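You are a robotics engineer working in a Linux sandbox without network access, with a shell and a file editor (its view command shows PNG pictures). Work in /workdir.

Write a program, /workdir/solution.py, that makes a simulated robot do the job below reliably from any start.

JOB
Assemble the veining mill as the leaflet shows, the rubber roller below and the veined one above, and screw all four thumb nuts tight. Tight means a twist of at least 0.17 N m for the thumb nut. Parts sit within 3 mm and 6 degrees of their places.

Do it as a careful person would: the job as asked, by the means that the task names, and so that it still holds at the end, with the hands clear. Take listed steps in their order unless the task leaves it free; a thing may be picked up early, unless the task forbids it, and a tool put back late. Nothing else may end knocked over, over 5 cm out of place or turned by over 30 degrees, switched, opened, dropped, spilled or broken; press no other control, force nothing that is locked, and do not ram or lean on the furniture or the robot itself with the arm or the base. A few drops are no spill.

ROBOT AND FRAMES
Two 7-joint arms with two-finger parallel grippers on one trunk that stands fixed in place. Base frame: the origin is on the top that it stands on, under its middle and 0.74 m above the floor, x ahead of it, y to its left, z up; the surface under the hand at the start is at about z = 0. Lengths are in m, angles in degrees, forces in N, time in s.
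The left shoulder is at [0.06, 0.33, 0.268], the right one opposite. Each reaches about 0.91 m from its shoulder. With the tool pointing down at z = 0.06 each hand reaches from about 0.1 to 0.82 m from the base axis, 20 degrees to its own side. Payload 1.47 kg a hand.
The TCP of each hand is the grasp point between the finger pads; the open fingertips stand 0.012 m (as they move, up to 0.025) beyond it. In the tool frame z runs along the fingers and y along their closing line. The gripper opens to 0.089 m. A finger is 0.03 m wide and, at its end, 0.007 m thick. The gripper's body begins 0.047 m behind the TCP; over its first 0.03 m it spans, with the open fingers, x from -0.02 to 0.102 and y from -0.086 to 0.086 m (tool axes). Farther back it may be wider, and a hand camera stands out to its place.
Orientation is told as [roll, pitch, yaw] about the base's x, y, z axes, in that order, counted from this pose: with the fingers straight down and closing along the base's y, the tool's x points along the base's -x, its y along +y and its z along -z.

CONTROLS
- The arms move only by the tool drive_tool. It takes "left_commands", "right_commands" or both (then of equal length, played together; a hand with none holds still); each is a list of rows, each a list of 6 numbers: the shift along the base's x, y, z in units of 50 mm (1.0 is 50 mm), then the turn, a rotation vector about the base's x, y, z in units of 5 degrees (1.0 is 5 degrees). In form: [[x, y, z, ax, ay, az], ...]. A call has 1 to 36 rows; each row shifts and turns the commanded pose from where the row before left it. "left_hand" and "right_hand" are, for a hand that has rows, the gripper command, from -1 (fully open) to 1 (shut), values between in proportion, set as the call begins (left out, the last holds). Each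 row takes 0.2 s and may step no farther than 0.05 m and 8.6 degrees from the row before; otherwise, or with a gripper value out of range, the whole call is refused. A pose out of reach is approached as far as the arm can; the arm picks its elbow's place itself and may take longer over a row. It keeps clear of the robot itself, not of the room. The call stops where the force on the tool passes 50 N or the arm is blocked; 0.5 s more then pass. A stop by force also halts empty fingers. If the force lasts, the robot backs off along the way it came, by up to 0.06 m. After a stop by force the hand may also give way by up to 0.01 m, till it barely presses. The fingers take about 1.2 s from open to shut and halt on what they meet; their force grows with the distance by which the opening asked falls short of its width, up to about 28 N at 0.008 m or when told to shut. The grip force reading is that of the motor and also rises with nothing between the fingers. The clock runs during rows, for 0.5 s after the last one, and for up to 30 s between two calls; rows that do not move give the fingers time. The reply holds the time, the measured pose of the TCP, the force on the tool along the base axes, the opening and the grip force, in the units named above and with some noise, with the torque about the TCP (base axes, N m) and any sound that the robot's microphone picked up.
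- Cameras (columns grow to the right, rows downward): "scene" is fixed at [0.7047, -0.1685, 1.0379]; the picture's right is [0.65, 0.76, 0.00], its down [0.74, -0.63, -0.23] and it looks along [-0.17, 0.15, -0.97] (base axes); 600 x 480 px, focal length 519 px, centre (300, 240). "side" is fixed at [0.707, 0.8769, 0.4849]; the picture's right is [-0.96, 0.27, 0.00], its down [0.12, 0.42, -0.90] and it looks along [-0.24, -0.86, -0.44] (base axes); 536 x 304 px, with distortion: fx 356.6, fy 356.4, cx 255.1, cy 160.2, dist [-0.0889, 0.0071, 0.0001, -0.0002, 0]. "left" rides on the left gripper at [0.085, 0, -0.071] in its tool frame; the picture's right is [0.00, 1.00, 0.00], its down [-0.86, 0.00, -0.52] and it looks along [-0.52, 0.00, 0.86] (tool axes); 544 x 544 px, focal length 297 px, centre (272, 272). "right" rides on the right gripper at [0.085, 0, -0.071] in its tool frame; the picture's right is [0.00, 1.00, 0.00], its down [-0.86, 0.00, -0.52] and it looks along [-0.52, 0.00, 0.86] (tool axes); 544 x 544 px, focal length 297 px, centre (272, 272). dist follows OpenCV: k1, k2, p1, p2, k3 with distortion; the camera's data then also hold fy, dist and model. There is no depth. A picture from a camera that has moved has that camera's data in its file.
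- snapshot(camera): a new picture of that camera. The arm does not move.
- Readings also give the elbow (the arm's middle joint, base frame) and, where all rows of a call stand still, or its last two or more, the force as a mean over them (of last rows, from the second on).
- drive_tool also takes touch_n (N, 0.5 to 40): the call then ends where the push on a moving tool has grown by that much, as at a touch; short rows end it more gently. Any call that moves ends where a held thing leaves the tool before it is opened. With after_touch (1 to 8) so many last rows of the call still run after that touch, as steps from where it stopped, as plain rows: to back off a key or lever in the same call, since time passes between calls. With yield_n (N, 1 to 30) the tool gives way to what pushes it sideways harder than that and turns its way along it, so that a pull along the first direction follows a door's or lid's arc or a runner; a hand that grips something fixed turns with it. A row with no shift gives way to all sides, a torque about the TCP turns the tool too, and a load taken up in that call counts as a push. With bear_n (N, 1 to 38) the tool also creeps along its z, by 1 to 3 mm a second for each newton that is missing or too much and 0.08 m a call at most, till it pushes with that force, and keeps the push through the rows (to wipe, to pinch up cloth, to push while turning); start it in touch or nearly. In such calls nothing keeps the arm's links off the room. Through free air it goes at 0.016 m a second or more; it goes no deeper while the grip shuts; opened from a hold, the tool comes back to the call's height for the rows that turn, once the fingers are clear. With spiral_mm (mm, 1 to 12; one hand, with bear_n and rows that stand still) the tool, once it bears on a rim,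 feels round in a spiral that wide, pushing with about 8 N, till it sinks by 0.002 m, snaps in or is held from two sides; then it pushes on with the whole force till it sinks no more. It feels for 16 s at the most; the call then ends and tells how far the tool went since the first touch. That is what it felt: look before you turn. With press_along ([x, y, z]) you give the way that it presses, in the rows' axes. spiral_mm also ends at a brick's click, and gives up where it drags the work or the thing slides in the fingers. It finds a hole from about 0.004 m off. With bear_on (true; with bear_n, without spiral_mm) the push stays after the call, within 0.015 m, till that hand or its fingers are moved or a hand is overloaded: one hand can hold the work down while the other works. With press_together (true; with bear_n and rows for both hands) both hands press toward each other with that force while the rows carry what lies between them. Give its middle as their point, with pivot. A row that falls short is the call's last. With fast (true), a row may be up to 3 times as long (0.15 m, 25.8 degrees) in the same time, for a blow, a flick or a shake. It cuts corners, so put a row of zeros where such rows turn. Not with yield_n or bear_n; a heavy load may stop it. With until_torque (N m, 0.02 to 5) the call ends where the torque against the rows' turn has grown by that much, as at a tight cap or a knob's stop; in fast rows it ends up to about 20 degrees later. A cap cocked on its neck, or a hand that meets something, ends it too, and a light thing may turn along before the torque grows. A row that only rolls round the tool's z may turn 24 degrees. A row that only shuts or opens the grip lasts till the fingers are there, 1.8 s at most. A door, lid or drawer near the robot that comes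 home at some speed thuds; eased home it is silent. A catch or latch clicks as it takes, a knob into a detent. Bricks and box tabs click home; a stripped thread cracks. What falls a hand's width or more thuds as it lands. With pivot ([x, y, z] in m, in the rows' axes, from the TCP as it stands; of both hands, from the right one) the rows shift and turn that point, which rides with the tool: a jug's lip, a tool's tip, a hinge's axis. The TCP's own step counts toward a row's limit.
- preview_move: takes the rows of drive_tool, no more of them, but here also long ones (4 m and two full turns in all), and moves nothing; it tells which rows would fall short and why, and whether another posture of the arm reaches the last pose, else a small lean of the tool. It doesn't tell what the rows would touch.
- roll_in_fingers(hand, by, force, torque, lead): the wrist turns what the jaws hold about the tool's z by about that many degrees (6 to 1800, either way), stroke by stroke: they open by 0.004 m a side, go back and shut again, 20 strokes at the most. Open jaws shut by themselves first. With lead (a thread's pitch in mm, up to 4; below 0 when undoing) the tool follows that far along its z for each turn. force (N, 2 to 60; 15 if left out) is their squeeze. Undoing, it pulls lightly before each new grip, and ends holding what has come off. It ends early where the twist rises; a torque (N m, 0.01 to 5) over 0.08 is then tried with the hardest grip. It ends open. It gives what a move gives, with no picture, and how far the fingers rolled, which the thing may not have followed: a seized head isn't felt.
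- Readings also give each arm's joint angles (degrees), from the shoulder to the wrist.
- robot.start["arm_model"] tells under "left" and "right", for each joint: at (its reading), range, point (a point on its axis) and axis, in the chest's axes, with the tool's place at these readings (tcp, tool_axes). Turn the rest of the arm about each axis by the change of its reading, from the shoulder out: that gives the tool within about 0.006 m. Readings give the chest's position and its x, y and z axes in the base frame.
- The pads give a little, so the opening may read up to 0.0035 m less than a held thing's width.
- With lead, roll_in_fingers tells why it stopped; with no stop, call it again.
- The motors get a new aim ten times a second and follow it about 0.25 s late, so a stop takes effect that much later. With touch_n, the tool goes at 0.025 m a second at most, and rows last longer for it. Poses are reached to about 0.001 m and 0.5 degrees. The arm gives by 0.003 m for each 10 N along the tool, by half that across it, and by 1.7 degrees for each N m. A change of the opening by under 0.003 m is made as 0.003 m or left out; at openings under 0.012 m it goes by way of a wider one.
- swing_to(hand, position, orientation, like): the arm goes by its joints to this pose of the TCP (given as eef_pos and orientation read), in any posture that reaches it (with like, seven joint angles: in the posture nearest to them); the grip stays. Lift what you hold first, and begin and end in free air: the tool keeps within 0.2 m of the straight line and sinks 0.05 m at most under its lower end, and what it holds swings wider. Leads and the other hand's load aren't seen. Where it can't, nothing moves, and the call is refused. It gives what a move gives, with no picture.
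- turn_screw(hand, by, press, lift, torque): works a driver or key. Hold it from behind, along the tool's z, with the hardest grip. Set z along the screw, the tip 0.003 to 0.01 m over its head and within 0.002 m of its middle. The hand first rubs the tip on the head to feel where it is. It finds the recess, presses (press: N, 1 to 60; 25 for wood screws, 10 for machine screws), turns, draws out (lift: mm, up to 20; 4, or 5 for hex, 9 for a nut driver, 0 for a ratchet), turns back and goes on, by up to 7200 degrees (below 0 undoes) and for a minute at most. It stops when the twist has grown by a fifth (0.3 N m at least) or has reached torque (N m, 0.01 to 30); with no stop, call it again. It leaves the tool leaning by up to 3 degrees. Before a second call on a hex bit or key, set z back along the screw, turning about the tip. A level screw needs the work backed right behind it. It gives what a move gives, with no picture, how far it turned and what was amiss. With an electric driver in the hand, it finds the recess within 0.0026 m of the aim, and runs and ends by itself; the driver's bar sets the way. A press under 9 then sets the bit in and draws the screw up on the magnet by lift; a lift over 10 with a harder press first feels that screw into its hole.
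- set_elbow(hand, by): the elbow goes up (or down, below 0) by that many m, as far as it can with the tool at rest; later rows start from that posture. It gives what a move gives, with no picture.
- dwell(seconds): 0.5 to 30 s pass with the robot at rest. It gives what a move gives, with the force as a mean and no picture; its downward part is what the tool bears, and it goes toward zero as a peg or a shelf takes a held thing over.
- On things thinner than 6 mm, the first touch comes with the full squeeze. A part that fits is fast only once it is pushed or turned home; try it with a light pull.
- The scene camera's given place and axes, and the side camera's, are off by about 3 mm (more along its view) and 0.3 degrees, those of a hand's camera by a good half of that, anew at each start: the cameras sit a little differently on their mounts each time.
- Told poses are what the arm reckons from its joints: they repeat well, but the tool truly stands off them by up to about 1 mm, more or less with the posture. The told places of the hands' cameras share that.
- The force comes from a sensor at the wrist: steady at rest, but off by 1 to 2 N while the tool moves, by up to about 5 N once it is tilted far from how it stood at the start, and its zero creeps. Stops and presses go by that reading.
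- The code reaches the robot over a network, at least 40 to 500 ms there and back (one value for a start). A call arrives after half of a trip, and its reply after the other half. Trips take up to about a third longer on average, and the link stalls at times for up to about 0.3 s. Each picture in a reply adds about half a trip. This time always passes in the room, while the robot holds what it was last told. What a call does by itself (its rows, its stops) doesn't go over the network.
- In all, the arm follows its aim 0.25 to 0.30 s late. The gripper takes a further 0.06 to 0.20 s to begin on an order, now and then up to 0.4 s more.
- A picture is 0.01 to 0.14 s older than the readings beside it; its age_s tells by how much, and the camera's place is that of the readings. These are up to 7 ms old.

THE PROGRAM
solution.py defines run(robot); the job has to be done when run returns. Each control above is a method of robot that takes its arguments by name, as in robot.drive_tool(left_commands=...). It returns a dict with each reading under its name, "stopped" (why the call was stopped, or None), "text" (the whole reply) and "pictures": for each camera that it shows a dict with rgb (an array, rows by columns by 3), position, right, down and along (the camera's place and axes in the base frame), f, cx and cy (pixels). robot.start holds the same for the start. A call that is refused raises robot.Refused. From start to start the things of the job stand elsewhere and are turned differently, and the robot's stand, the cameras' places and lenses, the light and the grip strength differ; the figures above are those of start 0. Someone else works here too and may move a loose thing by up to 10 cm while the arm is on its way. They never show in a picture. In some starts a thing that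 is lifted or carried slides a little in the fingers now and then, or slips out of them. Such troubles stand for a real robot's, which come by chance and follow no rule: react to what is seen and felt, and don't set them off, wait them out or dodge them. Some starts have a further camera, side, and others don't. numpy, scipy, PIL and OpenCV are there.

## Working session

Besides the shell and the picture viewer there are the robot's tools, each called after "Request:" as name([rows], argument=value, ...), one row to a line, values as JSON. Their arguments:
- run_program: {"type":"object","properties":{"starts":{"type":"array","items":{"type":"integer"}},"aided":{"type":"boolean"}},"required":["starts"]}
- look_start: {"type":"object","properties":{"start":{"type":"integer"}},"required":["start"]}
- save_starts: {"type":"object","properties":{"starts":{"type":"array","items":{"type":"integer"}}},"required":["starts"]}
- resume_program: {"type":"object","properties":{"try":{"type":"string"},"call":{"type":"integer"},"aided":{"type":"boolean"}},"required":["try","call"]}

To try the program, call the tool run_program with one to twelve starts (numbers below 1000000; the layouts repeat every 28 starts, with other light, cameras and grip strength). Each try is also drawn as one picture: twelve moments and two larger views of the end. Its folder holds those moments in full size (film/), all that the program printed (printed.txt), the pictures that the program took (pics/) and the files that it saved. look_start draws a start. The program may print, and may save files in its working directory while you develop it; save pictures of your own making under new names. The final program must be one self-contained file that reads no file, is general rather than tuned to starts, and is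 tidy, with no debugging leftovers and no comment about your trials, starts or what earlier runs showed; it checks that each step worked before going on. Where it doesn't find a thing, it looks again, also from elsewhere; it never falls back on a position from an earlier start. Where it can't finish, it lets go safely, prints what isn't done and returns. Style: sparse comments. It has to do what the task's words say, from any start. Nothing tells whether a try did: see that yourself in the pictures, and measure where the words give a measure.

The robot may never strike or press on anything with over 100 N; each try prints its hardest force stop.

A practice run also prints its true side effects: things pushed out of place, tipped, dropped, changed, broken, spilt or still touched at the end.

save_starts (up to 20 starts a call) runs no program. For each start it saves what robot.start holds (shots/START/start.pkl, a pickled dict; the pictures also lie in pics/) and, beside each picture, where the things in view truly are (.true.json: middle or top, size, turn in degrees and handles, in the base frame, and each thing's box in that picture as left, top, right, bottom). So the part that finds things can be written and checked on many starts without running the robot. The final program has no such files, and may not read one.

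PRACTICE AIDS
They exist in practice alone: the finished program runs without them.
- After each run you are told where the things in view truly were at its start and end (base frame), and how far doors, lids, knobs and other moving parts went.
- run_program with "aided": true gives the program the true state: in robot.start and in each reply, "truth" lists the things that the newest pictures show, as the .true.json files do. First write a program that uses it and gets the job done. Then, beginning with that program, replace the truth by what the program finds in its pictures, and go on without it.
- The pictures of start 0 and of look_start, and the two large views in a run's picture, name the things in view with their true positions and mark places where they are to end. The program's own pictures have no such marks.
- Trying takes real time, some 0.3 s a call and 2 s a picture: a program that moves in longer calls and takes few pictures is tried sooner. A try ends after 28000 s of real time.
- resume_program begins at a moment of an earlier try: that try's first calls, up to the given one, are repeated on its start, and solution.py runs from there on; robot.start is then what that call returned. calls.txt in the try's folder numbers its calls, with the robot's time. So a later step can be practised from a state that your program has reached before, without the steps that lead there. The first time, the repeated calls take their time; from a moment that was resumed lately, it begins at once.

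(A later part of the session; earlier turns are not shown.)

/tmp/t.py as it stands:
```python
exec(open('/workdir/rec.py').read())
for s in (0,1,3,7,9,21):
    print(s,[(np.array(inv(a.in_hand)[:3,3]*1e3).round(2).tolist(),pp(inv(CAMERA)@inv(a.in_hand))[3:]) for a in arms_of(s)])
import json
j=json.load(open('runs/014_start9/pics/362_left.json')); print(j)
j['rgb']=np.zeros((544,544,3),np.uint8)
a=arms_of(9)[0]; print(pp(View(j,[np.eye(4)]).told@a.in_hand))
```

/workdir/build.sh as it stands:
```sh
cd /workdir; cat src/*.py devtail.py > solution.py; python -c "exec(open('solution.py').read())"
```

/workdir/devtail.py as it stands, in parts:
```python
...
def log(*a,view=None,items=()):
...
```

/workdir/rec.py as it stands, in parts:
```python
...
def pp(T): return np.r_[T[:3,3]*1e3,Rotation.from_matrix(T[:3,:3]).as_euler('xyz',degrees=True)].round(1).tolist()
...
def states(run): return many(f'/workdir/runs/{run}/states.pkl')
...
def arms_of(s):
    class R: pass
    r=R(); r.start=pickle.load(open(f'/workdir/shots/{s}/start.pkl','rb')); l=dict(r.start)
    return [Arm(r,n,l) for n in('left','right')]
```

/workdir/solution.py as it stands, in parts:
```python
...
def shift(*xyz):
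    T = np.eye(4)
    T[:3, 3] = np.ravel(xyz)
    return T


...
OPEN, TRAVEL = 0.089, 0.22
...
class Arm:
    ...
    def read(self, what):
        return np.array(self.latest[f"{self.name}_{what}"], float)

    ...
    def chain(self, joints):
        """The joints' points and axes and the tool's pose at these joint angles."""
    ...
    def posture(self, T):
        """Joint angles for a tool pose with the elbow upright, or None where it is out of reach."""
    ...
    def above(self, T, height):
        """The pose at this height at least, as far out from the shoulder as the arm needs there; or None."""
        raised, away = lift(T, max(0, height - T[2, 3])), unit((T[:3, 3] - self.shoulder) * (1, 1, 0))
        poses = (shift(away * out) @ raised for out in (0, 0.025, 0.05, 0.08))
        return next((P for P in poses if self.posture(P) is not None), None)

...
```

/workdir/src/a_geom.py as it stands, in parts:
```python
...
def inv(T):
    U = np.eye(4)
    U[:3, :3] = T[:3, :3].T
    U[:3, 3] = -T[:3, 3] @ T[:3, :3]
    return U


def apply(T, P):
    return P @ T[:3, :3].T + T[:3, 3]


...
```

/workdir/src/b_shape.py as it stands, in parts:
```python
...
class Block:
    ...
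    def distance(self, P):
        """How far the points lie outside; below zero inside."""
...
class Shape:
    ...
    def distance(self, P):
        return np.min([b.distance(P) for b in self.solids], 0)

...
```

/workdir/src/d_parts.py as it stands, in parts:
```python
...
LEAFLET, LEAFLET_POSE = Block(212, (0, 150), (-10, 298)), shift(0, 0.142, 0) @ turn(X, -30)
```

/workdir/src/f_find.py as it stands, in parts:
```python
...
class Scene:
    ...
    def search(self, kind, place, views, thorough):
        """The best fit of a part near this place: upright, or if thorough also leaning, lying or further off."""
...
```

```bash
cd /workdir && cat t.py; echo ------; cat ev.py; echo -----; cat dev.py; echo ----; cat rec.py; echo ----; cat tr.sh lg.sh ed.py; echo; cat sim.py
```

```text
exec(open("/workdir/rec.py").read())
run='032_start136'; st=states(run)[0]; sc=scene_of(st); vs=views(run)
sc.parts=[p for p in sc.parts if not (p.kind is FEED and p.centre[1]>0)]
place=np.array([0.542,0.237,0.022])
circ=[v for v in vs if 87<v.call<99]; surv=[v for v in vs if 99<v.call<150][:12]
print([v.call for v in surv])
for name,V in (('circ',circ),('surv',surv)):
    for v in V: sc.study(v)
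    c=sc.candidates(FEED,V); print(name,[P.round(3).tolist() for P in c[:9]])
    for P in [place]+[P for P in c if np.linalg.norm((P-place)[:2])<0.04]:
        p=sc.search(FEED,P,V,True); print('   ',P.round(3),p.centre.round(3),round(p.tilt),round(p.score,2))
    T=sc.rest(FEED,turn(Z,160)@turn(X,70),place); 
    for T in (T,sc.rest(FEED,turn(Z,160)@turn(X,-70),place)):
        p=sc.settle(FEED,T,clearest(V,place,4)); e=fit(FEED.shape,T,clearest(V,place,4),(4,2,2),(0.01,0.3),sc.screens(T,FEED))[1]; print('  true',p.centre.round(3),round(p.tilt),round(p.score,2),round(e,2))
    for v in V[:3]:
        print('   tones',(sample(v.tones,v.project(place+np.array([[0,0,0],[0.003,0.01,0.005],[-0.003,-0.012,-0.005]]))[None])[0]-v.wood).round(2).tolist())
------
exec(open('/workdir/rec.py').read())
def truths(run,upto):
    T=[]
    for r in many(f'/workdir/runs/{run}/views.pkl'):
        if r['call']>upto or not r['truth']: continue
        L=r['truth']; L=L['things'] if isinstance(L,dict) else L
        for t in L:
            T=[u for u in T if not(u['name']==t['name'] and np.linalg.norm(np.subtract(u['centre'],t['centre']))<0.015)]+[t]
    return T
if __name__=='__main__':
  for run in sys.argv[1:]:
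    st=states(run)[0]; sc=scene_of(st); M={h:[st['arms'][h][0]] for h in('left','right')}
    V=views(run,lambda c:c<=st['calls'],M); sc.parts=[]; Tr=truths(run,st['calls']); t0=time.time(); msg=f'{run} truth {len(Tr)}: '
    for k in SEARCH_ORDER:
        C=sc.candidates(k,V); got=sc.find(k,V,len(k.seats))
        ranks=[int(np.argmin([np.linalg.norm((c-p.centre)[:2]) for c in C])) for p in got]
        if len(got)<len(k.seats): msg+=f' MISSING {k.name}'
        if ranks and max(ranks)>=len(k.seats): msg+=f' | {k.name} ranks {ranks}'
        for p in got:
            d=min([np.linalg.norm(p.centre-t['centre']) for t in Tr if t['name']==k.name],default=9)
            if p.score<0.38 or 0.0035<d<9 and (k is not NUT or d<0.02): msg+=f' | {k.name} {p.centre[:2].round(2)} s{p.score:.2f} t{p.tilt:.0f} {d*1e3:.0f}mm'
    print(msg,f'{time.time()-t0:.0f}s',flush=True)
-----
import glob,json,pickle,time,sys,os
for f in sorted(glob.glob('/workdir/src/*.py')): exec(compile(open(f).read(),f,'exec'))
np.set_printoptions(precision=4,suppress=True,linewidth=170)
def loadpic(path):
    c=json.load(open(path.replace('.png','.json')))
    c['rgb']=cv2.imread(path)[:,:,::-1].copy(); return c
def overlay(v,items,size=400,pad=1.25,screens=(),dots=True):
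    uv=np.vstack([v.project(apply(T,s.hull)) for s,T in items]); c=(uv.min(0)+uv.max(0))/2; h=max((uv.max(0)-uv.min(0)).max()/2*pad,15)
    k=size/(2*h); M=np.array([[k,0,size/2-k*c[0]],[0,k,size/2-k*c[1]]])
    im=cv2.warpAffine(v.rgb[:,:,::-1].copy(),M,(size,size),flags=cv2.INTER_CUBIC)
    for s,T in items:
        P,_,_,con=s.outline(apply(inv(T),v.eye)); P=apply(T,P); ok=v.sees(P,screens)
        if dots:
          for q,cn in zip(v.project(P[ok])*k+M[:,2],con[ok]): cv2.circle(im,(int(q[0]*8),int(q[1]*8)),8,(255,0,255) if cn else (0,255,0),-1,cv2.LINE_AA,3)
    return im
def sheet(ims,cols,name='v/a.png'):
    ims=list(ims)
    while len(ims)%cols: ims.append(ims[0]*0)
    cv2.imwrite('/workdir/'+name,np.vstack([np.hstack(ims[i:i+cols]) for i in range(0,len(ims),cols)]))
def fit_dims(make,dims,pose,views,free=None,it=4,slack=(0.02,0.5),mount=None,screens=()):
    dims=dict(dims); free=free or list(dims)
    for k in range(it):
        sh=make(**dims); reach=[4,3,2,2,2,2][k]
        pose,sc=fit(sh,pose,views,(reach,2),slack,screens,mount)
        others=[make(**{**dims,n:dims[n]+1e-5}) for n in free]
        for o in others: o.grid=sh.grid
        Js=[];E=[]
        for v in views:
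            e=Edges(v,sh,pose,reach,screens)
            if not e.count: continue
            cols=[]
            for o in others:
                P=apply(pose,o.outline(apply(inv(pose),v.eye))[0])
                j=((e.points[:,None]-P[None])**2).sum(2).argmin(1); d=P[j]-e.points; d[np.linalg.norm(d,axis=1)>1e-6]=0
                cols.append((d*e.by_pose[:,:3]).sum(1)/1e-5)
            Js.append(np.hstack([e.by_pose,e.by_mount*(mount is not None),np.array(cols).T])); E.append(e)
        J=np.vstack(Js); sl=np.r_[slack[0]*np.ones(3),slack[1]*np.ones(3),np.repeat(mount or (1e-6,1e-6),3),np.ones(len(free))*2]; st=np.zeros(len(sl))
        for sigma in (reach*.6,reach*.5,reach*.4,reach*.3):
            aim,w,_=(np.concatenate(a) for a in zip(*(e.match(s@st,sigma) for e,s in zip(E,Js))))
            st=np.linalg.solve(J.T@(J*w[:,None])+np.diag(sl**-2.),J.T@(w*aim))
        pose=about(apply(pose,sh.mid),twist(st[:6]))@pose
        if mount: views[0].mount[0]=views[0].mount[0]@twist(st[6:12])
        for n,d in zip(free,st[12:]): dims[n]+=d
    print({k:round(float(v),2) for k,v in dims.items()},round(sc,3),pose[:3,3],Rotation.from_matrix(pose[:3,:3]).as_euler('xyz',degrees=True).round(2))
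    return make(**dims),pose
def joint(make,dims,groups,free=None,reaches=(4,3,2,2),slack=(0.02,0.5),mount=(0.003,0.005),viewslack=None,quiet=False):
    """groups: list of [pose, views]; each group has its own pose, mounts are shared by identity; dims shared"""
    dims=dict(dims); free=list(dims) if free is None else free
    mounts=[]
    for g in groups:
        for v in g[1]:
            if not any(v.mount is m for m in mounts): mounts.append(v.mount)
    nd,ng,nm=len(free),len(groups),len(mounts); n=nd+6*ng+6*nm
    sl=np.r_[np.ones(nd)*2,np.tile(np.r_[slack[0]*np.ones(3),slack[1]*np.ones(3)],ng),np.tile(np.repeat(mount or (1e-7,1e-7),3),nm)]
    for reach in reaches:
        sh=make(**dims); others=[make(**{**dims,k:dims[k]+1e-5}) for k in free]
        sh.hides(np.zeros((1,3)),np.ones(3))
        for o in others: o.grid=sh.grid
        E=[]
        for gi,(pose,views) in enumerate(groups):
            for v in views:
                e=Edges(v,sh,pose,reach)
                if not e.count: continue
                cols=[]; eye=apply(inv(pose),v.eye); loc=apply(inv(pose),e.points)
                from scipy.spatial import cKDTree
                for o in others:
                    P=o.points if not any(b.axis is not None for b in o.solids) else o.outline(eye)[0]
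                    d=P[cKDTree(P).query(loc)[1]]-loc; d[np.linalg.norm(d,axis=1)>1e-6]=0
                    cols.append(((d@pose[:3,:3].T)*e.by_pose[:,:3]).sum(1)/1e-5)
                mi=[v.mount is m for m in mounts].index(True)
                idx=np.r_[np.arange(nd),nd+6*gi+np.arange(6),nd+6*ng+6*mi+np.arange(6)]
                E.append((e,np.hstack([np.array(cols).T.reshape(e.count,-1),e.by_pose,e.by_mount]),idx))
        gone=np.zeros(n)
        if mount: gone[nd+6*ng:]=np.concatenate([untwist(m[0]) for m in mounts])
        st=np.zeros(n)
        for sigma in np.maximum(reach*np.array([.6,.5,.4,.33,.3]),0.6):
            H=np.diag(sl**-2.); b=-gone/sl**2
            for e,J,idx in E:
                aim,w,_=e.match(J@st[idx],sigma); w=w/(2*sigma)**2
                H[np.ix_(idx,idx)]+=J.T@(J*w[:,None]); b[idx]+=J.T@(w*aim)
            st=np.linalg.solve(H,b)
        sc=np.mean(np.concatenate([e.match(J@st[idx],0.9)[2] for e,J,idx in E]))
        for k,d in zip(free,st): dims[k]+=d
        for gi,g in enumerate(groups): g[0]=about(apply(g[0],sh.mid),twist(st[nd+6*gi:][:6]))@g[0]
        if mount:
            for mi,m in enumerate(mounts): m[0]=m[0]@twist(st[nd+6*ng+6*mi:][:6])
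    print({k:round(float(v),2) for k,v in dims.items()},round(sc,3))
    return make(**dims),dims
def pp(T): return np.r_[T[:3,3]*1e3,Rotation.from_matrix(T[:3,:3]).as_euler('xyz',degrees=True)].round(2)
----
exec(open('/workdir/dev.py').read())
def pp(T): return np.r_[T[:3,3]*1e3,Rotation.from_matrix(T[:3,:3]).as_euler('xyz',degrees=True)].round(1).tolist()
def many(path):
    out=[]
    with open(path,'rb') as f:
        while True:
            try: out.append(pickle.load(f))
            except EOFError: return out
def states(run): return many(f'/workdir/runs/{run}/states.pkl')
def views(run,calls=None,mounts=None):
    out=[]
    for r in many(f'/workdir/runs/{run}/views.pkl'):
        if calls is not None and not calls(r['call']): continue
        p=dict(r['pic']); p['rgb']=cv2.imdecode(p['rgb'],1)
        v=View(p,mounts[r['hand']] if mounts else [r['mount']]); v.tool=r['tool']; v.screens=hand_screens(v.tool,r['width']); v.call=r['call']; v.hand=r['hand']; v.width=r['width']; out.append(v)
    return out
KINDS={k.name:k for k in LEAFLET_ORDER}
def scene_of(st):
    sc=Scene(st['mill']); sc.wood=st['wood']
    for n,pose,score,seated,inspected in st['parts']:
        p=Part(KINDS[n],pose,score); p.seated,p.inspected=seated,inspected; sc.parts.append(p)
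    return sc
def arms_of(s):
    class R: pass
    r=R(); r.start=pickle.load(open(f'/workdir/shots/{s}/start.pkl','rb')); l=dict(r.start)
    return [Arm(r,n,l) for n in('left','right')]
----
for d in runs/$1_start*; do echo "== $d"; grep -E "trouble|STOP|SOUND|detour|touch|reach|END|plan.*None|Error" $d/log.txt | sed -E 's/; the commanded pose is now the measured one//; s/, /,/g; s/ +/ /g' | cut -c1-${W:-150}; done
# usage: lg.sh run [from] [to]
awk -v a=${2:-0} -v b=${3:-99999} '$1+0>=a && $1+0<=b' runs/$1/log.txt | grep -v -E " frame \[| found |^Trace|^  File|^    |^$" | sed -E 's/; the commanded pose is now the measured one//; s/\(the readings are from after the stop\)//; s/, /,/g; s/\.0([],])/\1/g; s/ +/ /g' | cut -c1-${W:-190}
def sub(f,a,b):
    f='/workdir/'+{'F':'src/f_find.py','G':'src/g_plan.py','A':'src/e_arm.py','H':'src/h_job.py','D':'src/d_parts.py','V':'src/c_view.py'}.get(f,f)
    s=open(f).read(); assert s.count(a)==1,(f,a,s.count(a)); open(f,'w').write(s.replace(a,b))

exec(open("/workdir/rec.py").read())
def log(*a,**k): pass
def fake(run,s=1,k=-1):
    job=Job.__new__(Job); job.arms=arms_of(s); job.left,job.right=job.arms; job.scene=scene_of(states(run)[k]); job.failed=[]
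    for p in job.scene.parts: p.inspected=True
    job.verify=lambda p:p; job.loose=lambda kind: [p for p in job.scene.parts if p.kind is kind and not p.seated]
    return job
def show(pl,part):
    G=inv(pl.held); tip=apply(G,np.array([0,0,tip_reach(pl.width)]))*1e3
    return f'{pl.arm.name[0]} c{pl.cost:.1f} lean {angle(pl.tool[:3,2],-Z):.0f}->{angle(pl.goal[:3,2],-Z):.0f} w{pl.width*1e3:.0f} open {pl.opening*1e3:.0f} tip {tip.round(1)} end tilt {Part(part.kind,pl.goal@pl.held).tilt:.0f} at {pl.goal[:3,3].round(2)}'
def play(job,kinds=LEAFLET_ORDER,name='',verbose=False):
    sc=job.scene
    for kind in kinds:
        for seat in kind.seats:
            for n in range(5):
                t=time.time()
                try: part,plan,direct=job.choose(kind,seat)
                except Trouble as e: print(name,kind.name,'TROUBLE',e,[(p.centre.round(3),round(p.tilt)) for p in job.loose(kind)],f'{time.time()-t:.0f}s'); break
                if verbose or not direct or n or part.tilt>30 or time.time()-t>6: print(name,f'{part.kind.name:14s} t{part.tilt:.0f} {part.centre.round(2)} {time.time()-t:.1f}s','' if direct else 'ASIDE',show(plan,part),flush=True)
                if direct: part.pose=sc.mill@seat; part.seated=True; break
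                T=plan.goal@plan.held; R=T.copy(); R[:3,3]=0
                k=np.abs(R[2,:3]).argmax(); R=align(R[:3,k]*np.sign(R[2,k]),Z)@R
                part.pose=sc.rest(part.kind,R,apply(T,part.kind.shape.mid))
if __name__=='__main__':
    for run in sys.argv[1:]: play(fake(run),name=run[9:])
```

```bash
cd /workdir && sh tr.sh 032 | cut -c1-200; grep -n -B6 -A8 "upper arm" runs/032_start129/log.txt | cut -c1-260; grep -n -B6 -A10 "forearm" runs/032_start135/log.txt | cut -c1-260
```

```text
== runs/032_start114
 184 292.1 trouble the part is not where it was 
 269 438.8 STOP stopped (right hand): the held thing left the tool 
 269 438.8 trouble the arm was stopped on its way 
 420 682.6 SOUND ['heard: thud'] 
 420 682.6 STOP stopped in row 11 (left hand): the held thing left the tool 
 420 682.6 trouble the arm was stopped on its way 
 611 1000.5 END [] 92.850987409 
== runs/032_start122
 599 959.5 END [] 128.856415675 
== runs/032_start129
 87 149.1 trouble the part is not where it was 
 211 381.1 SOUND ['heard: thud'] 
 211 381.1 STOP stopped in row 7 (left hand): the held thing left the tool 
 211 381.1 trouble the arm was stopped on its way 
 354 647.0 STOP stopped (left hand): the held thing left the tool 
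 354 647.0 trouble the arm was stopped on its way 
 380 689.6 plan top bearing False None 
 382 700.1 STOP stopped (left hand): the arm was blocked (upper arm on something outside) 
 382 700.1 reach stopped (left hand): the arm was blocked (upper arm on something outside) [630.8,74.3,228.9,-178.4,14.7,3.9] [629.9,77.5,84.3,-179.1,
 382 700.1 trouble the arm did not get there 
 413 757.2 plan top bearing False None 
 413 757.2 detour top bearing 4 None 
 413 757.2 detour top bearing 4 None 
 413 757.2 detour top bearing 1 ('left',2.0,[528.3,50.6,42.3,-179.4,31.0,-27.5],[0.0,0.0,-16.4,0.0,0.0,0.0],[544.5,201.1,47.4,180.0,0.0,-27.8]) 
 439 806.4 plan top bearing False None 
 439 806.4 detour top bearing 4 ('left',5.3,[551.2,212.2,46.3,-179.7,19.7,62.0],[-0.0,-12.9,-15.7,0.0,-20.0,-90.0],[521.1,201.1,45.8,180.0,-58.0,0.0])
 731 1341.8 END [] 170.033709726 
== runs/032_start130
 200 317.7 trouble the part is not where it was 
 262 423.9 STOP stopped in row 5 (left hand): the held thing left the tool 
 262 423.9 trouble the arm was stopped on its way 
 512 831.4 STOP stopped in row 5 (left hand): the held thing left the tool 
 512 831.4 trouble the arm was stopped on its way 
 603 988.6 END [] 109.819207841 
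== runs/032_start131
 183 315.9 STOP stopped in row 7 (left hand): the held thing left the tool 
 183 315.9 trouble the arm was stopped on its way 
 258 452.1 STOP stopped in row 7 (right hand): the held thing left the tool 
 258 452.1 trouble the arm was stopped on its way 
 279 492.3 STOP stopped in row 6 (right hand): the held thing left the tool 
 279 492.3 trouble the arm was stopped on its way 
 366 634.9 STOP stopped (right hand): the held thing left the tool 
 366 634.9 trouble the arm was stopped on its way 
 665 1124.1 STOP stopped (left hand): the held thing left the tool 
 665 1124.1 trouble the arm was stopped on its way 
 716 1205.0 END [] 191.162721863 
== runs/032_start135
 243 386.7 STOP stopped in row 8 (left hand): the held thing left the tool 
 243 386.7 trouble the arm was stopped on its way 
 310 497.3 STOP stopped in row 8 (left hand): the held thing left the tool 
 310 497.3 trouble the arm was stopped on its way 
 532 838.0 STOP stopped in row 12 (left hand): the arm was blocked (forearm on something outside) 
 532 838.0 reach stopped in row 12 (left hand): the arm was blocked (forearm on something outside) [324.8,416.0,175.8,179.8,-48.6,-55.1] [271.6,400.3,
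 532 838.0 trouble the arm did not get there 
 533 839.8 STOP stopped in row 2 (left hand): the arm was blocked (forearm on something outside) 
 647 1020.7 END [] 121.209566485 
== runs/032_start136
 86 139.3 trouble the part is not where it was 
 368 710.5 trouble no feed plate is to be seen 
 488 965.7 trouble no feed plate is to be seen 
 620 1249.0 trouble no feed plate is to be seen 
 968 1857.8 STOP stopped (left hand): the held thing left the tool 
 968 1857.8 trouble the arm was stopped on its way 
1042 1967.7 STOP stopped in row 6 (left hand): the held thing left the tool 
1042 1967.7 trouble the arm was stopped on its way 
1199 2227.9 END [] 670.145352621 
== runs/032_start139
 306 499.4 STOP stopped (right hand): the held thing left the tool 
 306 499.4 trouble the arm was stopped on its way 
 444 725.8 STOP stopped in row 5 (left hand): the held thing left the tool 
 444 725.8 trouble the arm was stopped on its way 
 610 1004.0 END [] 101.865379526 
135- 354  647.0 STOP stopped (left hand): the held thing left the tool; the commanded pose is now the measured one 
136- 354  647.0 carry stopped (left hand): the held thing left the tool; the commanded pose is now the measured one [557.0, 25.7, 106.2, 179.9, 0.6, -9.8] 0.0 
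137- 354  647.0 trouble the arm was stopped on its way 
138- 380  689.6 inspect top bearing [0.516  0.0574 0.0188] 149 0.66 
139- 380  689.6 plan top bearing False None 
140- 380  689.6 plan top bearing True ('left', 5.9, 0.04, [629.9, 78.2, 39.3, -179.1, 16.0, 0.3], [0.0, 10.1, 32.2, -180.0, -5.0, -90.0], [414.9, -37.2, 136.5, -180.0, -5.0, 0.1]) 
141: 382  700.1 STOP stopped (left hand): the arm was blocked (upper arm on something outside); the commanded pose is now the measured one 
142: 382  700.1 reach stopped (left hand): the arm was blocked (upper arm on something outside); the commanded pose is now the measured one [630.8, 74.3, 228.9, -178.4, 14.7, 3.9] [629.9, 77.5, 84.3, -179.1, 16.0, 0.3] 
143- 382  700.1 trouble the arm did not get there 
144- 392  714.2 inspect top bearing [0.6321 0.0787 0.0157] 21 0.65 
145- 392  714.2 plan top bearing True ('left', 7.6, 0.04, [632.3, 78.5, 39.6, 179.4, -11.4, -179.9], [0.0, 8.5, 33.4, 180.0, 10.0, 90.0], [416.5, -37.2, 136.3, 180.0, 10.0, -179.9]) 
146- 397  731.3 hover [ 0.0002 -0.     -0.    ] 0.2 0.64 <o030>
147- 399  736.9 gripped 0.0242 22.9 [0.5, -0.6, -0.5, -0.2, -0.1, 0.1] [-1.1  0.1  0.5] 
148- 399  736.9 legs [[534.9, 21.1, 110.9, 180.0, 10.0, -179.9], [416.5, -37.2, 204.9, 180.0, 10.0, -179.9]] 
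149- 406  747.4 in hand [0.0, 0.0, -0.0] [-0.    0.29 -0.09] 0.57 <o031>
150- 406  747.4 frame [0.5, 0.4, -0.0, 0.0, -0.0, -0.1] 0.54 
213- 519  811.1 lag [ 0.2 -0. ] 
214- 521  814.9 down False height 6.4 stop 6.0 [ 0.3 -0.2] [ 0.  -0.2] [-0.7  1.7  3.2] 
215- 529  829.7 frame [-0.0, -0.1, -0.1, -0.0, -0.0, 0.0] 0.63 
216- 529  829.7 seated [-0.2, -0.1, 0.3, -0.4, 0.2, -0.0] 0.72 <o051>
217- 529  829.7 ===== thumb nut [ 58. -26. 119.] 
218- 529  829.7 plan thumb nut False ('left', 7.5, 0.04, [271.6, 400.3, 32.1, 180.0, -48.6, -54.9], [-0.0, -19.8, 20.7, 180.0, 40.0, -90.0], [432.5, 299.4, 38.8, 180.0, 16.0, -54.9]) 
219: 532  838.0 STOP stopped in row 12 (left hand): the arm was blocked (forearm on something outside); the commanded pose is now the measured one 
220: 532  838.0 reach stopped in row 12 (left hand): the arm was blocked (forearm on something outside); the commanded pose is now the measured one [324.8, 416.0, 175.8, 179.8, -48.6, -55.1] [271.6, 400.3, 77.1, 180.0, -48.6, -54.9] 
221- 532  838.0 trouble the arm did not get there 
222: 533  839.8 STOP stopped in row 2 (left hand): the arm was blocked (forearm on something outside); the commanded pose is now the measured one 
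223- 543  850.9 inspect thumb nut [0.2791 0.39   0.0118] 89 0.61 
224- 543  850.9 plan thumb nut False ('left', 11.3, 0.04, [276.9, 400.1, 30.6, -168.0, -1.4, 124.6], [-0.0, -19.0, 17.5, -90.0, -90.0, 0.0], [432.8, 299.0, 35.5, -180.0, -66.0, 124.9]) 
225- 548  858.4 hover [-0.     -0.0001 -0.    ] 0.2 0.66 <o052>
226- 550  863.3 gripped 0.0248 23.9 [-0.0, -0.2, -0.1, 0.2, 0.3, 0.1] [0.6 0.4 0.1] 
227- 550  863.3 legs [[432.8, 299.0, 100.8, -180.0, -66.0, 124.9]] 
228- 555  870.8 in hand [0.0, -0.0, 0.0] [0.   0.11 0.54] 0.58 <o053>
229- 556  874.0 stand True [0.1, -0.1, -0.2, 0.1, 0.1, 0.0] [0.4 0.5 1. ] 
230- 569  895.0 inspect thumb nut [0.4275 0.3061 0.0161] 1 0.73 
231- 569  895.0 plan thumb nut False ('left', 4.2, 0.04, [271.9, 291.0, 32.4, 180.0, 13.5, 1.7], [-0.0, -12.1, 25.7, 180.0, 60.0, -90.0], [408.8, 230.0, 40.2, 180.0, 36.0, 1.7]) 
232- 574  906.0 hover [ 0.0001  0.0001 -0.    ] 0.8 0.63 <o054>
```

```bash
cd /workdir && ls runs/032_start129 | head -20; sed -n 378,386p runs/032_start129/calls.txt | cut -c1-500; echo; sed -n 528,536p runs/032_start135/calls.txt | cut -c1-400; grep -rh "on something outside" runs/*/log.txt runs/*/printed.txt | grep -v STOP | cut -c1-260 | head -30
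```

```text
calls.txt
film
film.png
log.txt
o001.jpg
o002.jpg
o003.jpg
o004.jpg
o005.jpg
o006.jpg
o007.jpg
o008.jpg
o009.jpg
o010.jpg
o011.jpg
o012.jpg
o013.jpg
o014.jpg
o015.jpg
o016.jpg
378 688.4 s drive_tool
379 689.6 s dwell
380 689.8 s snapshot
381 697.2 s drive_tool
382 700.1 s swing_to
383 702.9 s swing_to
384 704.4 s drive_tool
385 705.6 s dwell
386 705.9 s snapshot

528 829.7 s dwell
529 829.8 s snapshot
530 831.7 s drive_tool
531 835.1 s swing_to
532 838.0 s drive_tool
533 839.8 s drive_tool
534 841.2 s swing_to
535 842.4 s drive_tool
536 843.5 s dwell
left [0.298 0.437 0.2  ] [ -24.  -42.    0.  157.   -0.   65. -114.] [ 21.  -52.4 -23.9 166.4 -21.   65.7 -75. ] stopped (left hand): the arm was blocked (upper arm on something outside); the commanded pose is now the measured one 57.7
left [0.269 0.379 0.2  ] [-13. -55.   0. 163.   0.  72.  77.] [-12.2 -48.2  -0.4 159.    1.2  69.1  76.3] stopped (left hand): the arm was blocked (forearm on something outside); the commanded pose is now the measured one 49.4
 278  517.1 trouble the arm did not get there (stopped (left hand): the arm was blocked (upper arm on something outside); the commanded pose is now the measured one) 
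 317  594.8 trouble the arm did not get there (stopped (left hand): the arm was blocked (upper arm on something outside); the commanded pose is now the measured one) 
 356  672.6 trouble the arm did not get there (stopped (left hand): the arm was blocked (upper arm on something outside); the commanded pose is now the measured one) 
 395  747.8 trouble the arm did not get there (stopped (left hand): the arm was blocked (upper arm on something outside); the commanded pose is now the measured one) 
 434  820.9 trouble the arm did not get there (stopped (left hand): the arm was blocked (upper arm on something outside); the commanded pose is now the measured one) 
 473  894.0 trouble the arm did not get there (stopped (left hand): the arm was blocked (upper arm on something outside); the commanded pose is now the measured one) 
 512  971.1 trouble the arm did not get there (stopped (left hand): the arm was blocked (upper arm on something outside); the commanded pose is now the measured one) 
 551 1043.6 trouble the arm did not get there (stopped (left hand): the arm was blocked (upper arm on something outside); the commanded pose is now the measured one) 
 590 1119.7 trouble the arm did not get there (stopped (left hand): the arm was blocked (upper arm on something outside); the commanded pose is now the measured one) 
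 629 1191.6 trouble the arm did not get there (stopped (left hand): the arm was blocked (upper arm on something outside); the commanded pose is now the measured one) 
<run_path>.Trouble: a middle bearing could not be fitted: the arm did not get there (stopped (left hand): the arm was blocked (upper arm on something outside); the commanded pose is now the measured one)
 500  782.2 trouble the arm did not get there (stopped in row 1 (right hand): the arm was blocked (upper arm on something outside); the commanded pose is now the measured one) 
 510  847.2 rolled the arm was blocked (upper arm on something outside); the commanded pose is now the measured one 230.0 [-3.8 -2.6 35.3] 
 382  700.1 reach stopped (left hand): the arm was blocked (upper arm on something outside); the commanded pose is now the measured one [630.8, 74.3, 228.9, -178.4, 14.7, 3.9] [629.9, 77.5, 84.3, -179.1, 16.0, 0.3] 
 532  838.0 reach stopped in row 12 (left hand): the arm was blocked (forearm on something outside); the commanded pose is now the measured one [324.8, 416.0, 175.8, 179.8, -48.6, -55.1] [271.6, 400.3, 77.1, 180.0, -48.6, -54.9] 
right [ 0.45   -0.098   0.3696] [0.4054, -0.321, 0.3515] [6.3, -7.3, 7.3] stopped in row 4 (right hand): the arm was blocked (forearm on something outside); the commanded pose is now the measured one [52.1, -43.2, -37.3, 126.3, -20.3, 81.7, -165.2]
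right [0.45   0.002  0.3696] [0.4061, -0.3174, 0.351] [5.9, -8.1, 7.8] stopped in row 2 (right hand): the arm was blocked (forearm on something outside); the commanded pose is now the measured one [48.5, -41.7, -34.8, 127.1, -18.4, 79.9, -167.2]
right [ 0.45   -0.198   0.3696] [0.4073, -0.3138, 0.3508] [7.1, -10.2, 10.1] stopped in row 3 (right hand): the arm was blocked (forearm on something outside); the commanded pose is now the measured one [47.6, -42.9, -34.5, 128.7, -17.6, 77.5, -170.1]
right [ 0.45   -0.098   0.3696] [0.4082, -0.3064, 0.3479] [8.4, -12.1, 11.8] stopped in row 3 (right hand): the arm was blocked (forearm on something outside); the commanded pose is now the measured one [46.0, -43.5, -33.8, 130.5, -15.9, 74.7, -172.7]
right [0.45   0.002  0.3696] [0.4102, -0.295, 0.3488] [9.8, -14.4, 13.6] stopped in row 3 (right hand): the arm was blocked (forearm on something outside); the commanded pose is now the measured one [45.2, -43.9, -33.0, 131.9, -14.0, 71.9, -175.0]
right [ 0.45   -0.198   0.3696] [0.4106, -0.2926, 0.3465] [10.1, -16.2, 15.4] stopped in row 2 (right hand): the arm was blocked (forearm on something outside); the commanded pose is now the measured one [47.3, -46.2, -34.4, 133.5, -15.7, 70.4, -175.4]
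right [ 0.45   -0.098   0.3696] [0.4113, -0.2919, 0.3461] [9.7, -16.4, 15.6] stopped in row 2 (right hand): the arm was blocked (forearm on something outside); the commanded pose is now the measured one [47.4, -46.4, -34.3, 133.8, -16.2, 70.1, -175.2]
right [0.45   0.002  0.3696] [0.4117, -0.2919, 0.346] [9.4, -16.6, 15.7] stopped in row 2 (right hand): the arm was blocked (forearm on something outside); the commanded pose is now the measured one [47.4, -46.4, -34.2, 133.9, -16.5, 69.8, -175.1]
right [ 0.45   -0.198   0.3696] [0.4117, -0.2925, 0.3456] [9.1, -16.6, 15.7] stopped in row 2 (right hand): the arm was blocked (forearm on something outside); the commanded pose is now the measured one [47.5, -46.4, -34.2, 133.9, -16.8, 69.8, -174.9]
left [0.4515 0.3225 0.2329] [0.4515, 0.3144, 0.2355] [0.4, 0.1, 128.2] stopped in row 7 (right hand): the arm was blocked (forearm on something outside); the commanded pose is now the measured one [10.2, -15.0, -7.4, 131.1, -1.8, 64.0, -48.0]
right [ 0.45   -0.098   0.3696] [0.4115, -0.2915, 0.3433] [8.8, -16.6, 16.0] stopped in row 2 (right hand): the arm was blocked (forearm on something outside); the commanded pose is now the measured one [47.5, -46.5, -34.1, 134.3, -17.1, 69.6, -174.8]
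right [0.45   0.002  0.3696] [0.4129, -0.2889, 0.3415] [8.6, -17.2, 16.3] stopped in row 2 (right hand): the arm was blocked (forearm on something outside); the commanded pose is now the measured one [47.6, -46.6, -34.0, 135.0, -17.4, 68.5, -174.8]
right [ 0.45   -0.198   0.3696] [0.4138, -0.2891, 0.3408] [7.9, -17.5, 16.9] stopped in row 2 (right hand): the arm was blocked (forearm on something outside); the commanded pose is now the measured one [47.7, -46.7, -33.9, 135.3, -18.0, 68.1, -174.9]
```

View /workdir/start0/pics/000_side.png

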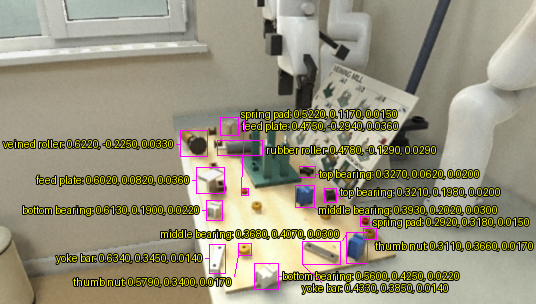

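View /workdir/start0/pics/000_scene.png

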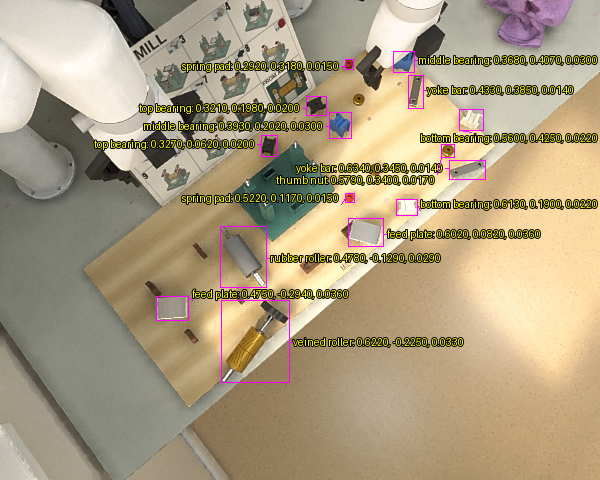

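```bash
cd /workdir && sh build.sh && cat >> solution.py <<'E'
def run(robot):
    s=robot.start
    print({k:s[k] for k in s if k.startswith('left_') }, s.get('stopped'))
    for c in ('scene','side'):
        try: cv2.imwrite(c+'_x.png',robot.snapshot(camera=c)['pictures'][c]['rgb'][:,:,::-1])
        except Exception as e: print(e)
E
cat > t2.py <<'E'
exec(open("/workdir/rec.py").read())
L,R=arms_of(1)
def T_(p):
    T=shift(np.array(p[:3])/1e3); T[:3,:3]=Rotation.from_euler('xyz',p[3:],degrees=True).as_matrix(); return T
for p in ([629.9,77.5,220,-179.1,16,0.3],[629.9,77.5,39,-179.1,16,0.3],[632.3, 78.5, 39.6, 179.4, -11.4, -179.9],[324.8, 416.0, 175.8, 179.8, -48.6, -55.1],[271.6, 400.3, 77.1, 180.0, -48.6, -54.9],[271.6, 400.3, 32.1, 180.0, -48.6, -54.9]):
    q=L.posture(T_(p)); print(p,None if q is None else (q.round(), L.chain(q)[0][3].round(3)))
T=L.above(T_([271.6, 400.3, 77.1, 180.0, -48.6, -54.9]),TRAVEL); q=L.posture(T); print(pp(T),q.round(),L.chain(q)[0].round(3))
print(L.model)
E
python t2.py
```

```text
[629.9, 77.5, 220, -179.1, 16, 0.3] (array([ 22.,  59.,  -2.,  28.,   7., 109.,  22.]), array([0.317, 0.227, 0.376]))
[629.9, 77.5, 39, -179.1, 16, 0.3] (array([22., 57., -0., 60.,  6., 78., 20.]), array([0.314, 0.227, 0.384]))
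[632.3, 78.5, 39.6, 179.4, -11.4, -179.9] (array([  23.,   52.,   -0.,   69.,    4.,   70., -159.]), array([0.303, 0.229, 0.407]))
[324.8, 416.0, 175.8, 179.8, -48.6, -55.1] (array([  -3.,  -40.,  -49.,  162.,   22.,   57., -112.]), array([-0.105,  0.361,  0.514]))
[271.6, 400.3, 77.1, 180.0, -48.6, -54.9] (array([  -3.,  -31.,  -63.,  172.,   23.,   47., -132.]), array([-0.073,  0.37 ,  0.531]))
[271.6, 400.3, 32.1, 180.0, -48.6, -54.9] (array([  -3.,   -3.,  -53.,  167.,   57.,   53., -162.]), array([0.075, 0.373, 0.562]))
[347.5, 425.5, 220.0, 180.0, -48.6, -54.9] [  -3.  -39.  -44.  155.   26.   62. -108.] [[ 0.06   0.33   0.268]
 [ 0.06   0.33   0.268]
 [-0.123  0.32   0.497]
 [-0.096  0.358  0.52 ]
 [ 0.191  0.523  0.401]
 [ 0.191  0.523  0.401]
 [ 0.283  0.517  0.319]]
{'at': array([  64.08,  -32.93,  -49.97,  128.36,  -25.6 ,   75.56, -154.58]), 'range': array([[-175.,  175.],
       [-116.,  118.],
       [-175.,  175.],
       [  -3.,  181.],
       [-175.,  175.],
       [ -95.,  178.],
       [-175.,  175.]]), 'point': array([[ 0.06  ,  0.33  ,  0.    ],
       [ 0.06  ,  0.33  ,  0.    ],
       [-0.0096,  0.4733,  0.246 ],
       [ 0.0389,  0.4653,  0.2643],
       [ 0.3678,  0.3433,  0.2477],
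       [ 0.3678,  0.3433,  0.2477],
       [ 0.4366,  0.3103,  0.1509]]), 'axis': array([[ 0.    ,  0.    , -1.    ],
       [ 0.8994,  0.4371,  0.    ],
       [ 0.2376, -0.4889, -0.8394],
       [ 0.2976,  0.8592, -0.4162],
       [-0.8725,  0.4217,  0.2467],
       [ 0.4358,  0.9   ,  0.0027],
       [-0.0037, -0.0012,  1.    ]]), 'slides': array([0., 0., 0., 0., 0., 0., 0.]), 'tcp': array([0.4371, 0.3105, 0.0011]), 'tool_axes': array([[-1.    ,  0.0073, -0.0037],
       [ 0.0073,  1.    ,  0.0012],
       [ 0.0037,  0.0012, -1.    ]])}
```

Request:
resume_program(try="032_start129", call=382)

```text
start 129: the program ran to its end; ended at 701 s after 2 calls; force stops 0; side effects: mill leaflet is still touched; picture: runs/033_start129/film.png
truly, at the start (base frame, m): feed plate middle [0.586, -0.068, 0.036], turned 9.0 degrees; bottom bearing middle [0.333, 0.048, 0.022], turned -5.0 degrees; middle bearing middle [0.611, 0.003, 0.03], turned -53.0 degrees; top bearing middle [0.632, 0.077, 0.017], turned 90.0 degrees; spring pad middle [0.61, 0.148, 0.015], turned 0.0 degrees; yoke bar middle [0.317, 0.325, 0.014], turned 109.0 degrees; feed plate middle [0.554, 0.331, 0.036], turned -109.0 degrees; bottom bearing middle [0.378, 0.416, 0.022], turned -32.0 degrees; middle bearing middle [0.347, 0.211, 0.03], turned -45.0 degrees; top bearing middle [0.52, 0.242, 0.02], turned 55.0 degrees; spring pad middle [0.362, 0.144, 0.015], turned 129.0 degrees; yoke bar middle [0.401, 0.336, 0.014], turned 179.0 degrees; rubber roller middle [0.613, -0.262, 0.029], turned -126.0 degrees; veined roller middle [0.368, -0.263, 0.033], turned -170.0 degrees; thumb nut middle [0.643, 0.346, 0.012], turned 59.0 degrees; thumb nut middle [0.507, 0.399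, 0.017], turned -27.0 degrees
truly, at the end (base frame, m): feed plate middle [0.469, 0.02, 0.05], turned -90.0 degrees; bottom bearing middle [0.425, 0.078, 0.036], turned -90.0 degrees; middle bearing middle [0.425, 0.078, 0.07], turned 90.0 degrees; top bearing middle [0.632, 0.077, 0.017], turned 90.0 degrees; spring pad middle [0.61, 0.148, 0.015], turned 0.0 degrees; yoke bar middle [0.317, 0.325, 0.014], turned 109.0 degrees; feed plate middle [0.381, 0.02, 0.05], turned -90.0 degrees; bottom bearing middle [0.425, -0.038, 0.036], turned -90.0 degrees; middle bearing middle [0.425, -0.038, 0.07], turned 90.0 degrees; top bearing middle [0.516, 0.056, 0.02], turned 152.0 degrees; spring pad middle [0.362, 0.144, 0.015], turned 129.0 degrees; yoke bar middle [0.401, 0.336, 0.014], turned 179.0 degrees; rubber roller middle [0.425, 0.021, 0.049], turned -90.0 degrees; veined roller middle [0.425, 0.031, 0.091], turned 90.0 degrees; thumb nut middle [0.643, 0.346, 0.012], turned 59.0 degrees; thumb nut middle [0.507, 0.399, 0.017], turned -27.0 degrees
{'left_eef_pos': [0.6309, 0.074, 0.2288], 'left_orientation': [-1.6, -14.7, -176.1], 'left_ft_force': [-0.3, -0.6, -0.4], 'left_wrist_torque': [0.16, -0.06, -0.01], 'left_gripper_width': 0.0889, 'left_grasp_force': 0.0, 'left_joint angles': [20.7, 58.4, 5.3, 26.4, 1.0, 109.1, 27.9], 'left_elbow': [0.3169, 0.228, 0.377]} stopped (left hand): the arm was blocked (upper arm on something outside); the commanded pose is now the measured one
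```

Request:
resume_program(try="032_start135", call=532)

```text
start 135: the program ran to its end; ended at 838 s after 2 calls; force stops 0; side effects: none; picture: runs/034_start135/film.png
truly, at the start (base frame, m): feed plate middle [0.623, -0.259, 0.036], turned -110.0 degrees; bottom bearing middle [0.484, 0.218, 0.022], turned 138.0 degrees; middle bearing middle [0.297, 0.24, 0.03], turned -61.0 degrees; top bearing middle [0.325, -0.138, 0.02], turned -7.0 degrees; spring pad middle [0.327, 0.01, 0.015], turned 127.0 degrees; yoke bar middle [0.397, 0.182, 0.014], turned 99.0 degrees; feed plate middle [0.554, -0.154, 0.036], turned 132.0 degrees; bottom bearing middle [0.47, 0.39, 0.019], turned 0.0 degrees; middle bearing middle [0.626, 0.06, 0.03], turned -13.0 degrees; top bearing middle [0.47, 0.167, 0.02], turned -86.0 degrees; spring pad middle [0.525, -0.035, 0.015], turned 27.0 degrees; yoke bar middle [0.452, 0.305, 0.014], turned 160.0 degrees; rubber roller middle [0.535, -0.295, 0.033], turned 90.0 degrees; veined roller middle [0.415, -0.284, 0.043], turned 90.0 degrees; thumb nut middle [0.403, 0.232, 0.017], turned -153.0 degrees; thumb nut middle [0.277, 0.291, 0.011], turned -176.0 degrees
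truly, at the end (base frame, m): feed plate middle [0.469, -0.03, 0.05], turned -90.0 degrees; bottom bearing middle [0.425, -0.088, 0.036], turned 90.0 degrees; middle bearing middle [0.425, -0.088, 0.07], turned -90.0 degrees; top bearing middle [0.425, 0.028, 0.102], turned -90.0 degrees; spring pad middle [0.425, -0.088, 0.112], turned -179.0 degrees; yoke bar middle [0.424, -0.087, 0.124], turned 90.0 degrees; feed plate middle [0.381, -0.03, 0.05], turned 90.0 degrees; bottom bearing middle [0.425, 0.028, 0.036], turned -90.0 degrees; middle bearing middle [0.425, 0.028, 0.07], turned -90.0 degrees; top bearing middle [0.425, -0.088, 0.102], turned -90.0 degrees; spring pad middle [0.425, 0.028, 0.112], turned 26.0 degrees; yoke bar middle [0.425, 0.028, 0.124], turned 90.0 degrees; rubber roller middle [0.426, -0.03, 0.049], turned 90.0 degrees; veined roller middle [0.425, -0.017, 0.091], turned 90.0 degrees; thumb nut middle [0.451, -0.088, 0.141], turned 98.0 degrees; thumb nut middle [0.276, 0.291, 0.011], turned -178.0 degrees
{'left_eef_pos': [0.3247, 0.416, 0.176], 'left_orientation': [0.2, 48.6, 124.9], 'left_ft_force': [0.7, 0.4, -0.5], 'left_wrist_torque': [-0.06, 0.02, -0.09], 'left_gripper_width': 0.0396, 'left_grasp_force': 0.0, 'left_joint angles': [-4.5, -39.1, -47.6, 161.7, 24.1, 57.6, -113.0], 'left_elbow': [-0.1001, 0.356, 0.5179]} stopped in row 12 (left hand): the arm was blocked (forearm on something outside); the commanded pose is now the measured one
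```

```bash
cd /workdir && cat > t2.py <<'E'
exec(open("/workdir/rec.py").read())
import re
L,R=arms_of(1)
def T_(p):
    T=shift(np.array(p[:3])/1e3); T[:3,:3]=Rotation.from_euler('xyz',p[3:],degrees=True).as_matrix(); return T
rows=[];back=[]
for d in sorted(glob.glob('runs/02[1-9]_*')+glob.glob('runs/03[0-2]_*')):
    if not os.path.exists(d+'/states.pkl'): continue
    mill=states(d[5:])[0]['mill']
    for l in open(d+'/log.txt'):
        m=re.search(r" (plan|detour) .*\('(left|right)', [^\[]*(\[[^\]]*\])",l)
        if not m: continue
        arm=L if m[2]=='left' else R; T=T_(eval(m[3]))
        for P in (T,arm.above(T,TRAVEL)):
            q=None if P is None else arm.posture(P)
            if q is None: continue
            pts,ax,_=arm.chain(q); line_=np.linspace(pts[1],pts[2],25)
            g=LEAFLET.distance(apply(inv(mill@LEAFLET_POSE),line_)).min()
            rows.append((round(g,4),arm.name,d[5:],q[:4].round(),P[:3,3].round(2)))
            back.append((round(pts[3,0]-0.04*abs(ax[3,0]),3),round(pts[3,0],3),arm.name,d[5:],q[:4].round(),P[:3,3].round(2)))
print(len(rows))
for n in('left','right'):
    for r in sorted([r for r in rows if r[1]==n],key=lambda r:r[0])[:22]: print(*r)
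for r in sorted(back,key=lambda r:r[0])[:20]: print(*r)
E
OMP_NUM_THREADS=1 python t2.py
```

```text
732
0.0808 left 032_start129 [30. 55. -0. 64.] [0.53 0.05 0.04]
0.0838 left 024_start21 [25. 57. -1. 62.] [ 0.64 -0.01  0.05]
0.0842 left 029_start1 [23. 58. -0. 61.] [0.65 0.04 0.03]
0.0845 left 032_start129 [22. 58. -2. 28.] [0.63 0.08 0.22]
0.0853 left 029_start106 [32. 51. -0. 69.] [ 0.63 -0.02  0.06]
0.0854 left 032_start122 [31. 51.  0. 70.] [ 0.63 -0.02  0.05]
0.0858 left 032_start129 [22. 57. -0. 61.] [0.63 0.08 0.04]
0.0858 left 032_start129 [30. 51. -0. 42.] [0.53 0.05 0.22]
0.086 left 029_start1 [23. 56. -3. 33.] [0.65 0.04 0.22]
0.0891 left 024_start21 [25. 52. -3. 43.] [ 0.64 -0.01  0.22]
0.0905 left 032_start129 [23. 52. -0. 69.] [0.63 0.08 0.04]
0.0917 left 032_start136 [18. 55. -0. 66.] [0.66 0.13 0.03]
0.0918 left 029_start63 [33. 45. -0. 78.] [ 0.62 -0.02  0.07]
0.0919 left 024_start63 [33. 45. -0. 78.] [ 0.62 -0.02  0.07]
0.0919 left 029_start106 [32. 46. -0. 52.] [ 0.63 -0.02  0.22]
0.0938 left 032_start122 [31. 45.  0. 54.] [ 0.63 -0.02  0.22]
0.0942 left 029_start95 [18. 52. -2. 73.] [0.54 0.08 0.04]
0.0949 left 032_start129 [31. 44. -0. 82.] [0.61 0.   0.06]
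0.0952 left 032_start129 [12. 57. -1. 62.] [0.56 0.2  0.05]
0.0954 left 032_start130 [26. 46. -0. 76.] [0.63 0.04 0.07]
0.0964 left 032_start136 [18. 50. -1. 44.] [0.66 0.13 0.22]
0.0965 left 032_start129 [23. 46. -1. 50.] [0.63 0.08 0.22]
0.0795 right 024_start1 [67. 60. -1. 58.] [0.27 0.31 0.03]
0.0795 right 024_start1 [67. 60. -1. 58.] [0.27 0.31 0.03]
0.0804 right 024_start1 [67. 60. -5. 27.] [0.27 0.31 0.22]
0.0804 right 024_start1 [67. 60. -5. 27.] [0.27 0.31 0.22]
0.0915 right 032_start135 [27. 42. -0. 89.] [ 0.61 -0.05  0.04]
0.0922 right 024_start21 [70. 55. -0. 65.] [0.29 0.31 0.04]
0.0923 right 024_start1 [70. 55. -0. 67.] [0.27 0.31 0.03]
0.0957 right 032_start135 [ 6. 33.  0. 97.] [ 0.63 -0.26  0.07]
0.0957 right 032_start135 [ 6. 24. -0. 86.] [ 0.63 -0.26  0.22]
0.0957 right 032_start135 [ 19.  20.   0. 121.] [ 0.55 -0.16  0.07]
0.0957 right 032_start135 [ 19.   7.  -0. 111.] [ 0.55 -0.16  0.22]
0.0957 right 032_start135 [  4.  17.   0. 127.] [ 0.54 -0.3   0.05]
0.0957 right 032_start135 [  4.   2.   0. 116.] [ 0.54 -0.3   0.22]
0.0957 right 032_start135 [  6.  -2.   0. 152.] [ 0.41 -0.3   0.06]
0.0957 right 032_start135 [  6. -21.  -0. 140.] [ 0.41 -0.3   0.22]
0.0957 right 032_start135 [27. 31. -0. 76.] [ 0.61 -0.05  0.22]
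0.0957 right 032_start135 [ 36.  -4.  -0. 158.] [ 0.32 -0.14  0.04]
0.0957 right 032_start135 [ 36. -28.  -0. 144.] [ 0.32 -0.14  0.22]
0.0959 right 032_start131 [ -3.  30.   0. 102.] [ 0.62 -0.35  0.07]
0.0959 right 032_start131 [-3. 20. -0. 91.] [ 0.62 -0.35  0.22]
0.0959 right 032_start131 [ 17.  31.  -0. 105.] [ 0.6  -0.16  0.05]
0.0959 right 032_start131 [17. 19.  0. 94.] [ 0.6  -0.16  0.22]
-0.119 -0.096 left 032_start135 [ -3. -39. -44. 155.] [0.35 0.43 0.22]
-0.113 -0.098 left 029_start1 [ -3. -41. -26. 150.] [0.3  0.44 0.22]
-0.112 -0.098 left 032_start135 [ 20. -45.  -0. 155.] [0.3  0.24 0.22]
-0.111 -0.09 left 032_start122 [ -3. -38. -36. 144.] [0.24 0.48 0.22]
-0.109 -0.105 left 024_start59 [  7. -44.  -0. 155.] [0.32 0.3  0.22]
-0.109 -0.094 left 029_start1 [ -3. -40. -26. 149.] [0.3  0.44 0.22]
-0.108 -0.103 left 032_start114 [ -3. -43.  -7. 153.] [0.3  0.39 0.22]
-0.106 -0.105 left 029_start1 [  1. -44.   0. 153.] [0.28 0.34 0.22]
-0.106 -0.102 left 032_start130 [ -3. -43.  -3. 153.] [0.3  0.36 0.22]
-0.102 -0.095 left 024_start59 [ -3. -41. -11. 153.] [0.32 0.4  0.22]
-0.102 -0.084 left 029_start1 [ -3. -38. -30. 150.] [0.34 0.44 0.22]
-0.1 -0.09 left 032_start135 [ -3. -40. -14. 150.] [0.28 0.4  0.22]
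-0.097 -0.088 left 032_start114 [ 13. -41.  -0. 153.] [0.32 0.27 0.22]
-0.097 -0.096 left 032_start131 [  2. -42.   0. 152.] [0.28 0.33 0.22]
-0.096 -0.087 left 032_start122 [ -3. -39. -13. 151.] [0.3  0.37 0.22]
-0.094 -0.094 right 032_start130 [  0. -41.  -0. 154.] [ 0.33 -0.31  0.22]
-0.094 -0.079 left 032_start131 [ 22. -40.  -0. 153.] [0.31 0.23 0.22]
-0.094 -0.088 left 032_start135 [  8. -40.  -0. 151.] [0.27 0.29 0.22]
-0.092 -0.083 left 029_start106 [ -3. -39. -13. 151.] [0.33 0.42 0.22]
-0.091 -0.084 left 029_start1 [ -3. -39.  -8. 154.] [0.31 0.28 0.22]
```

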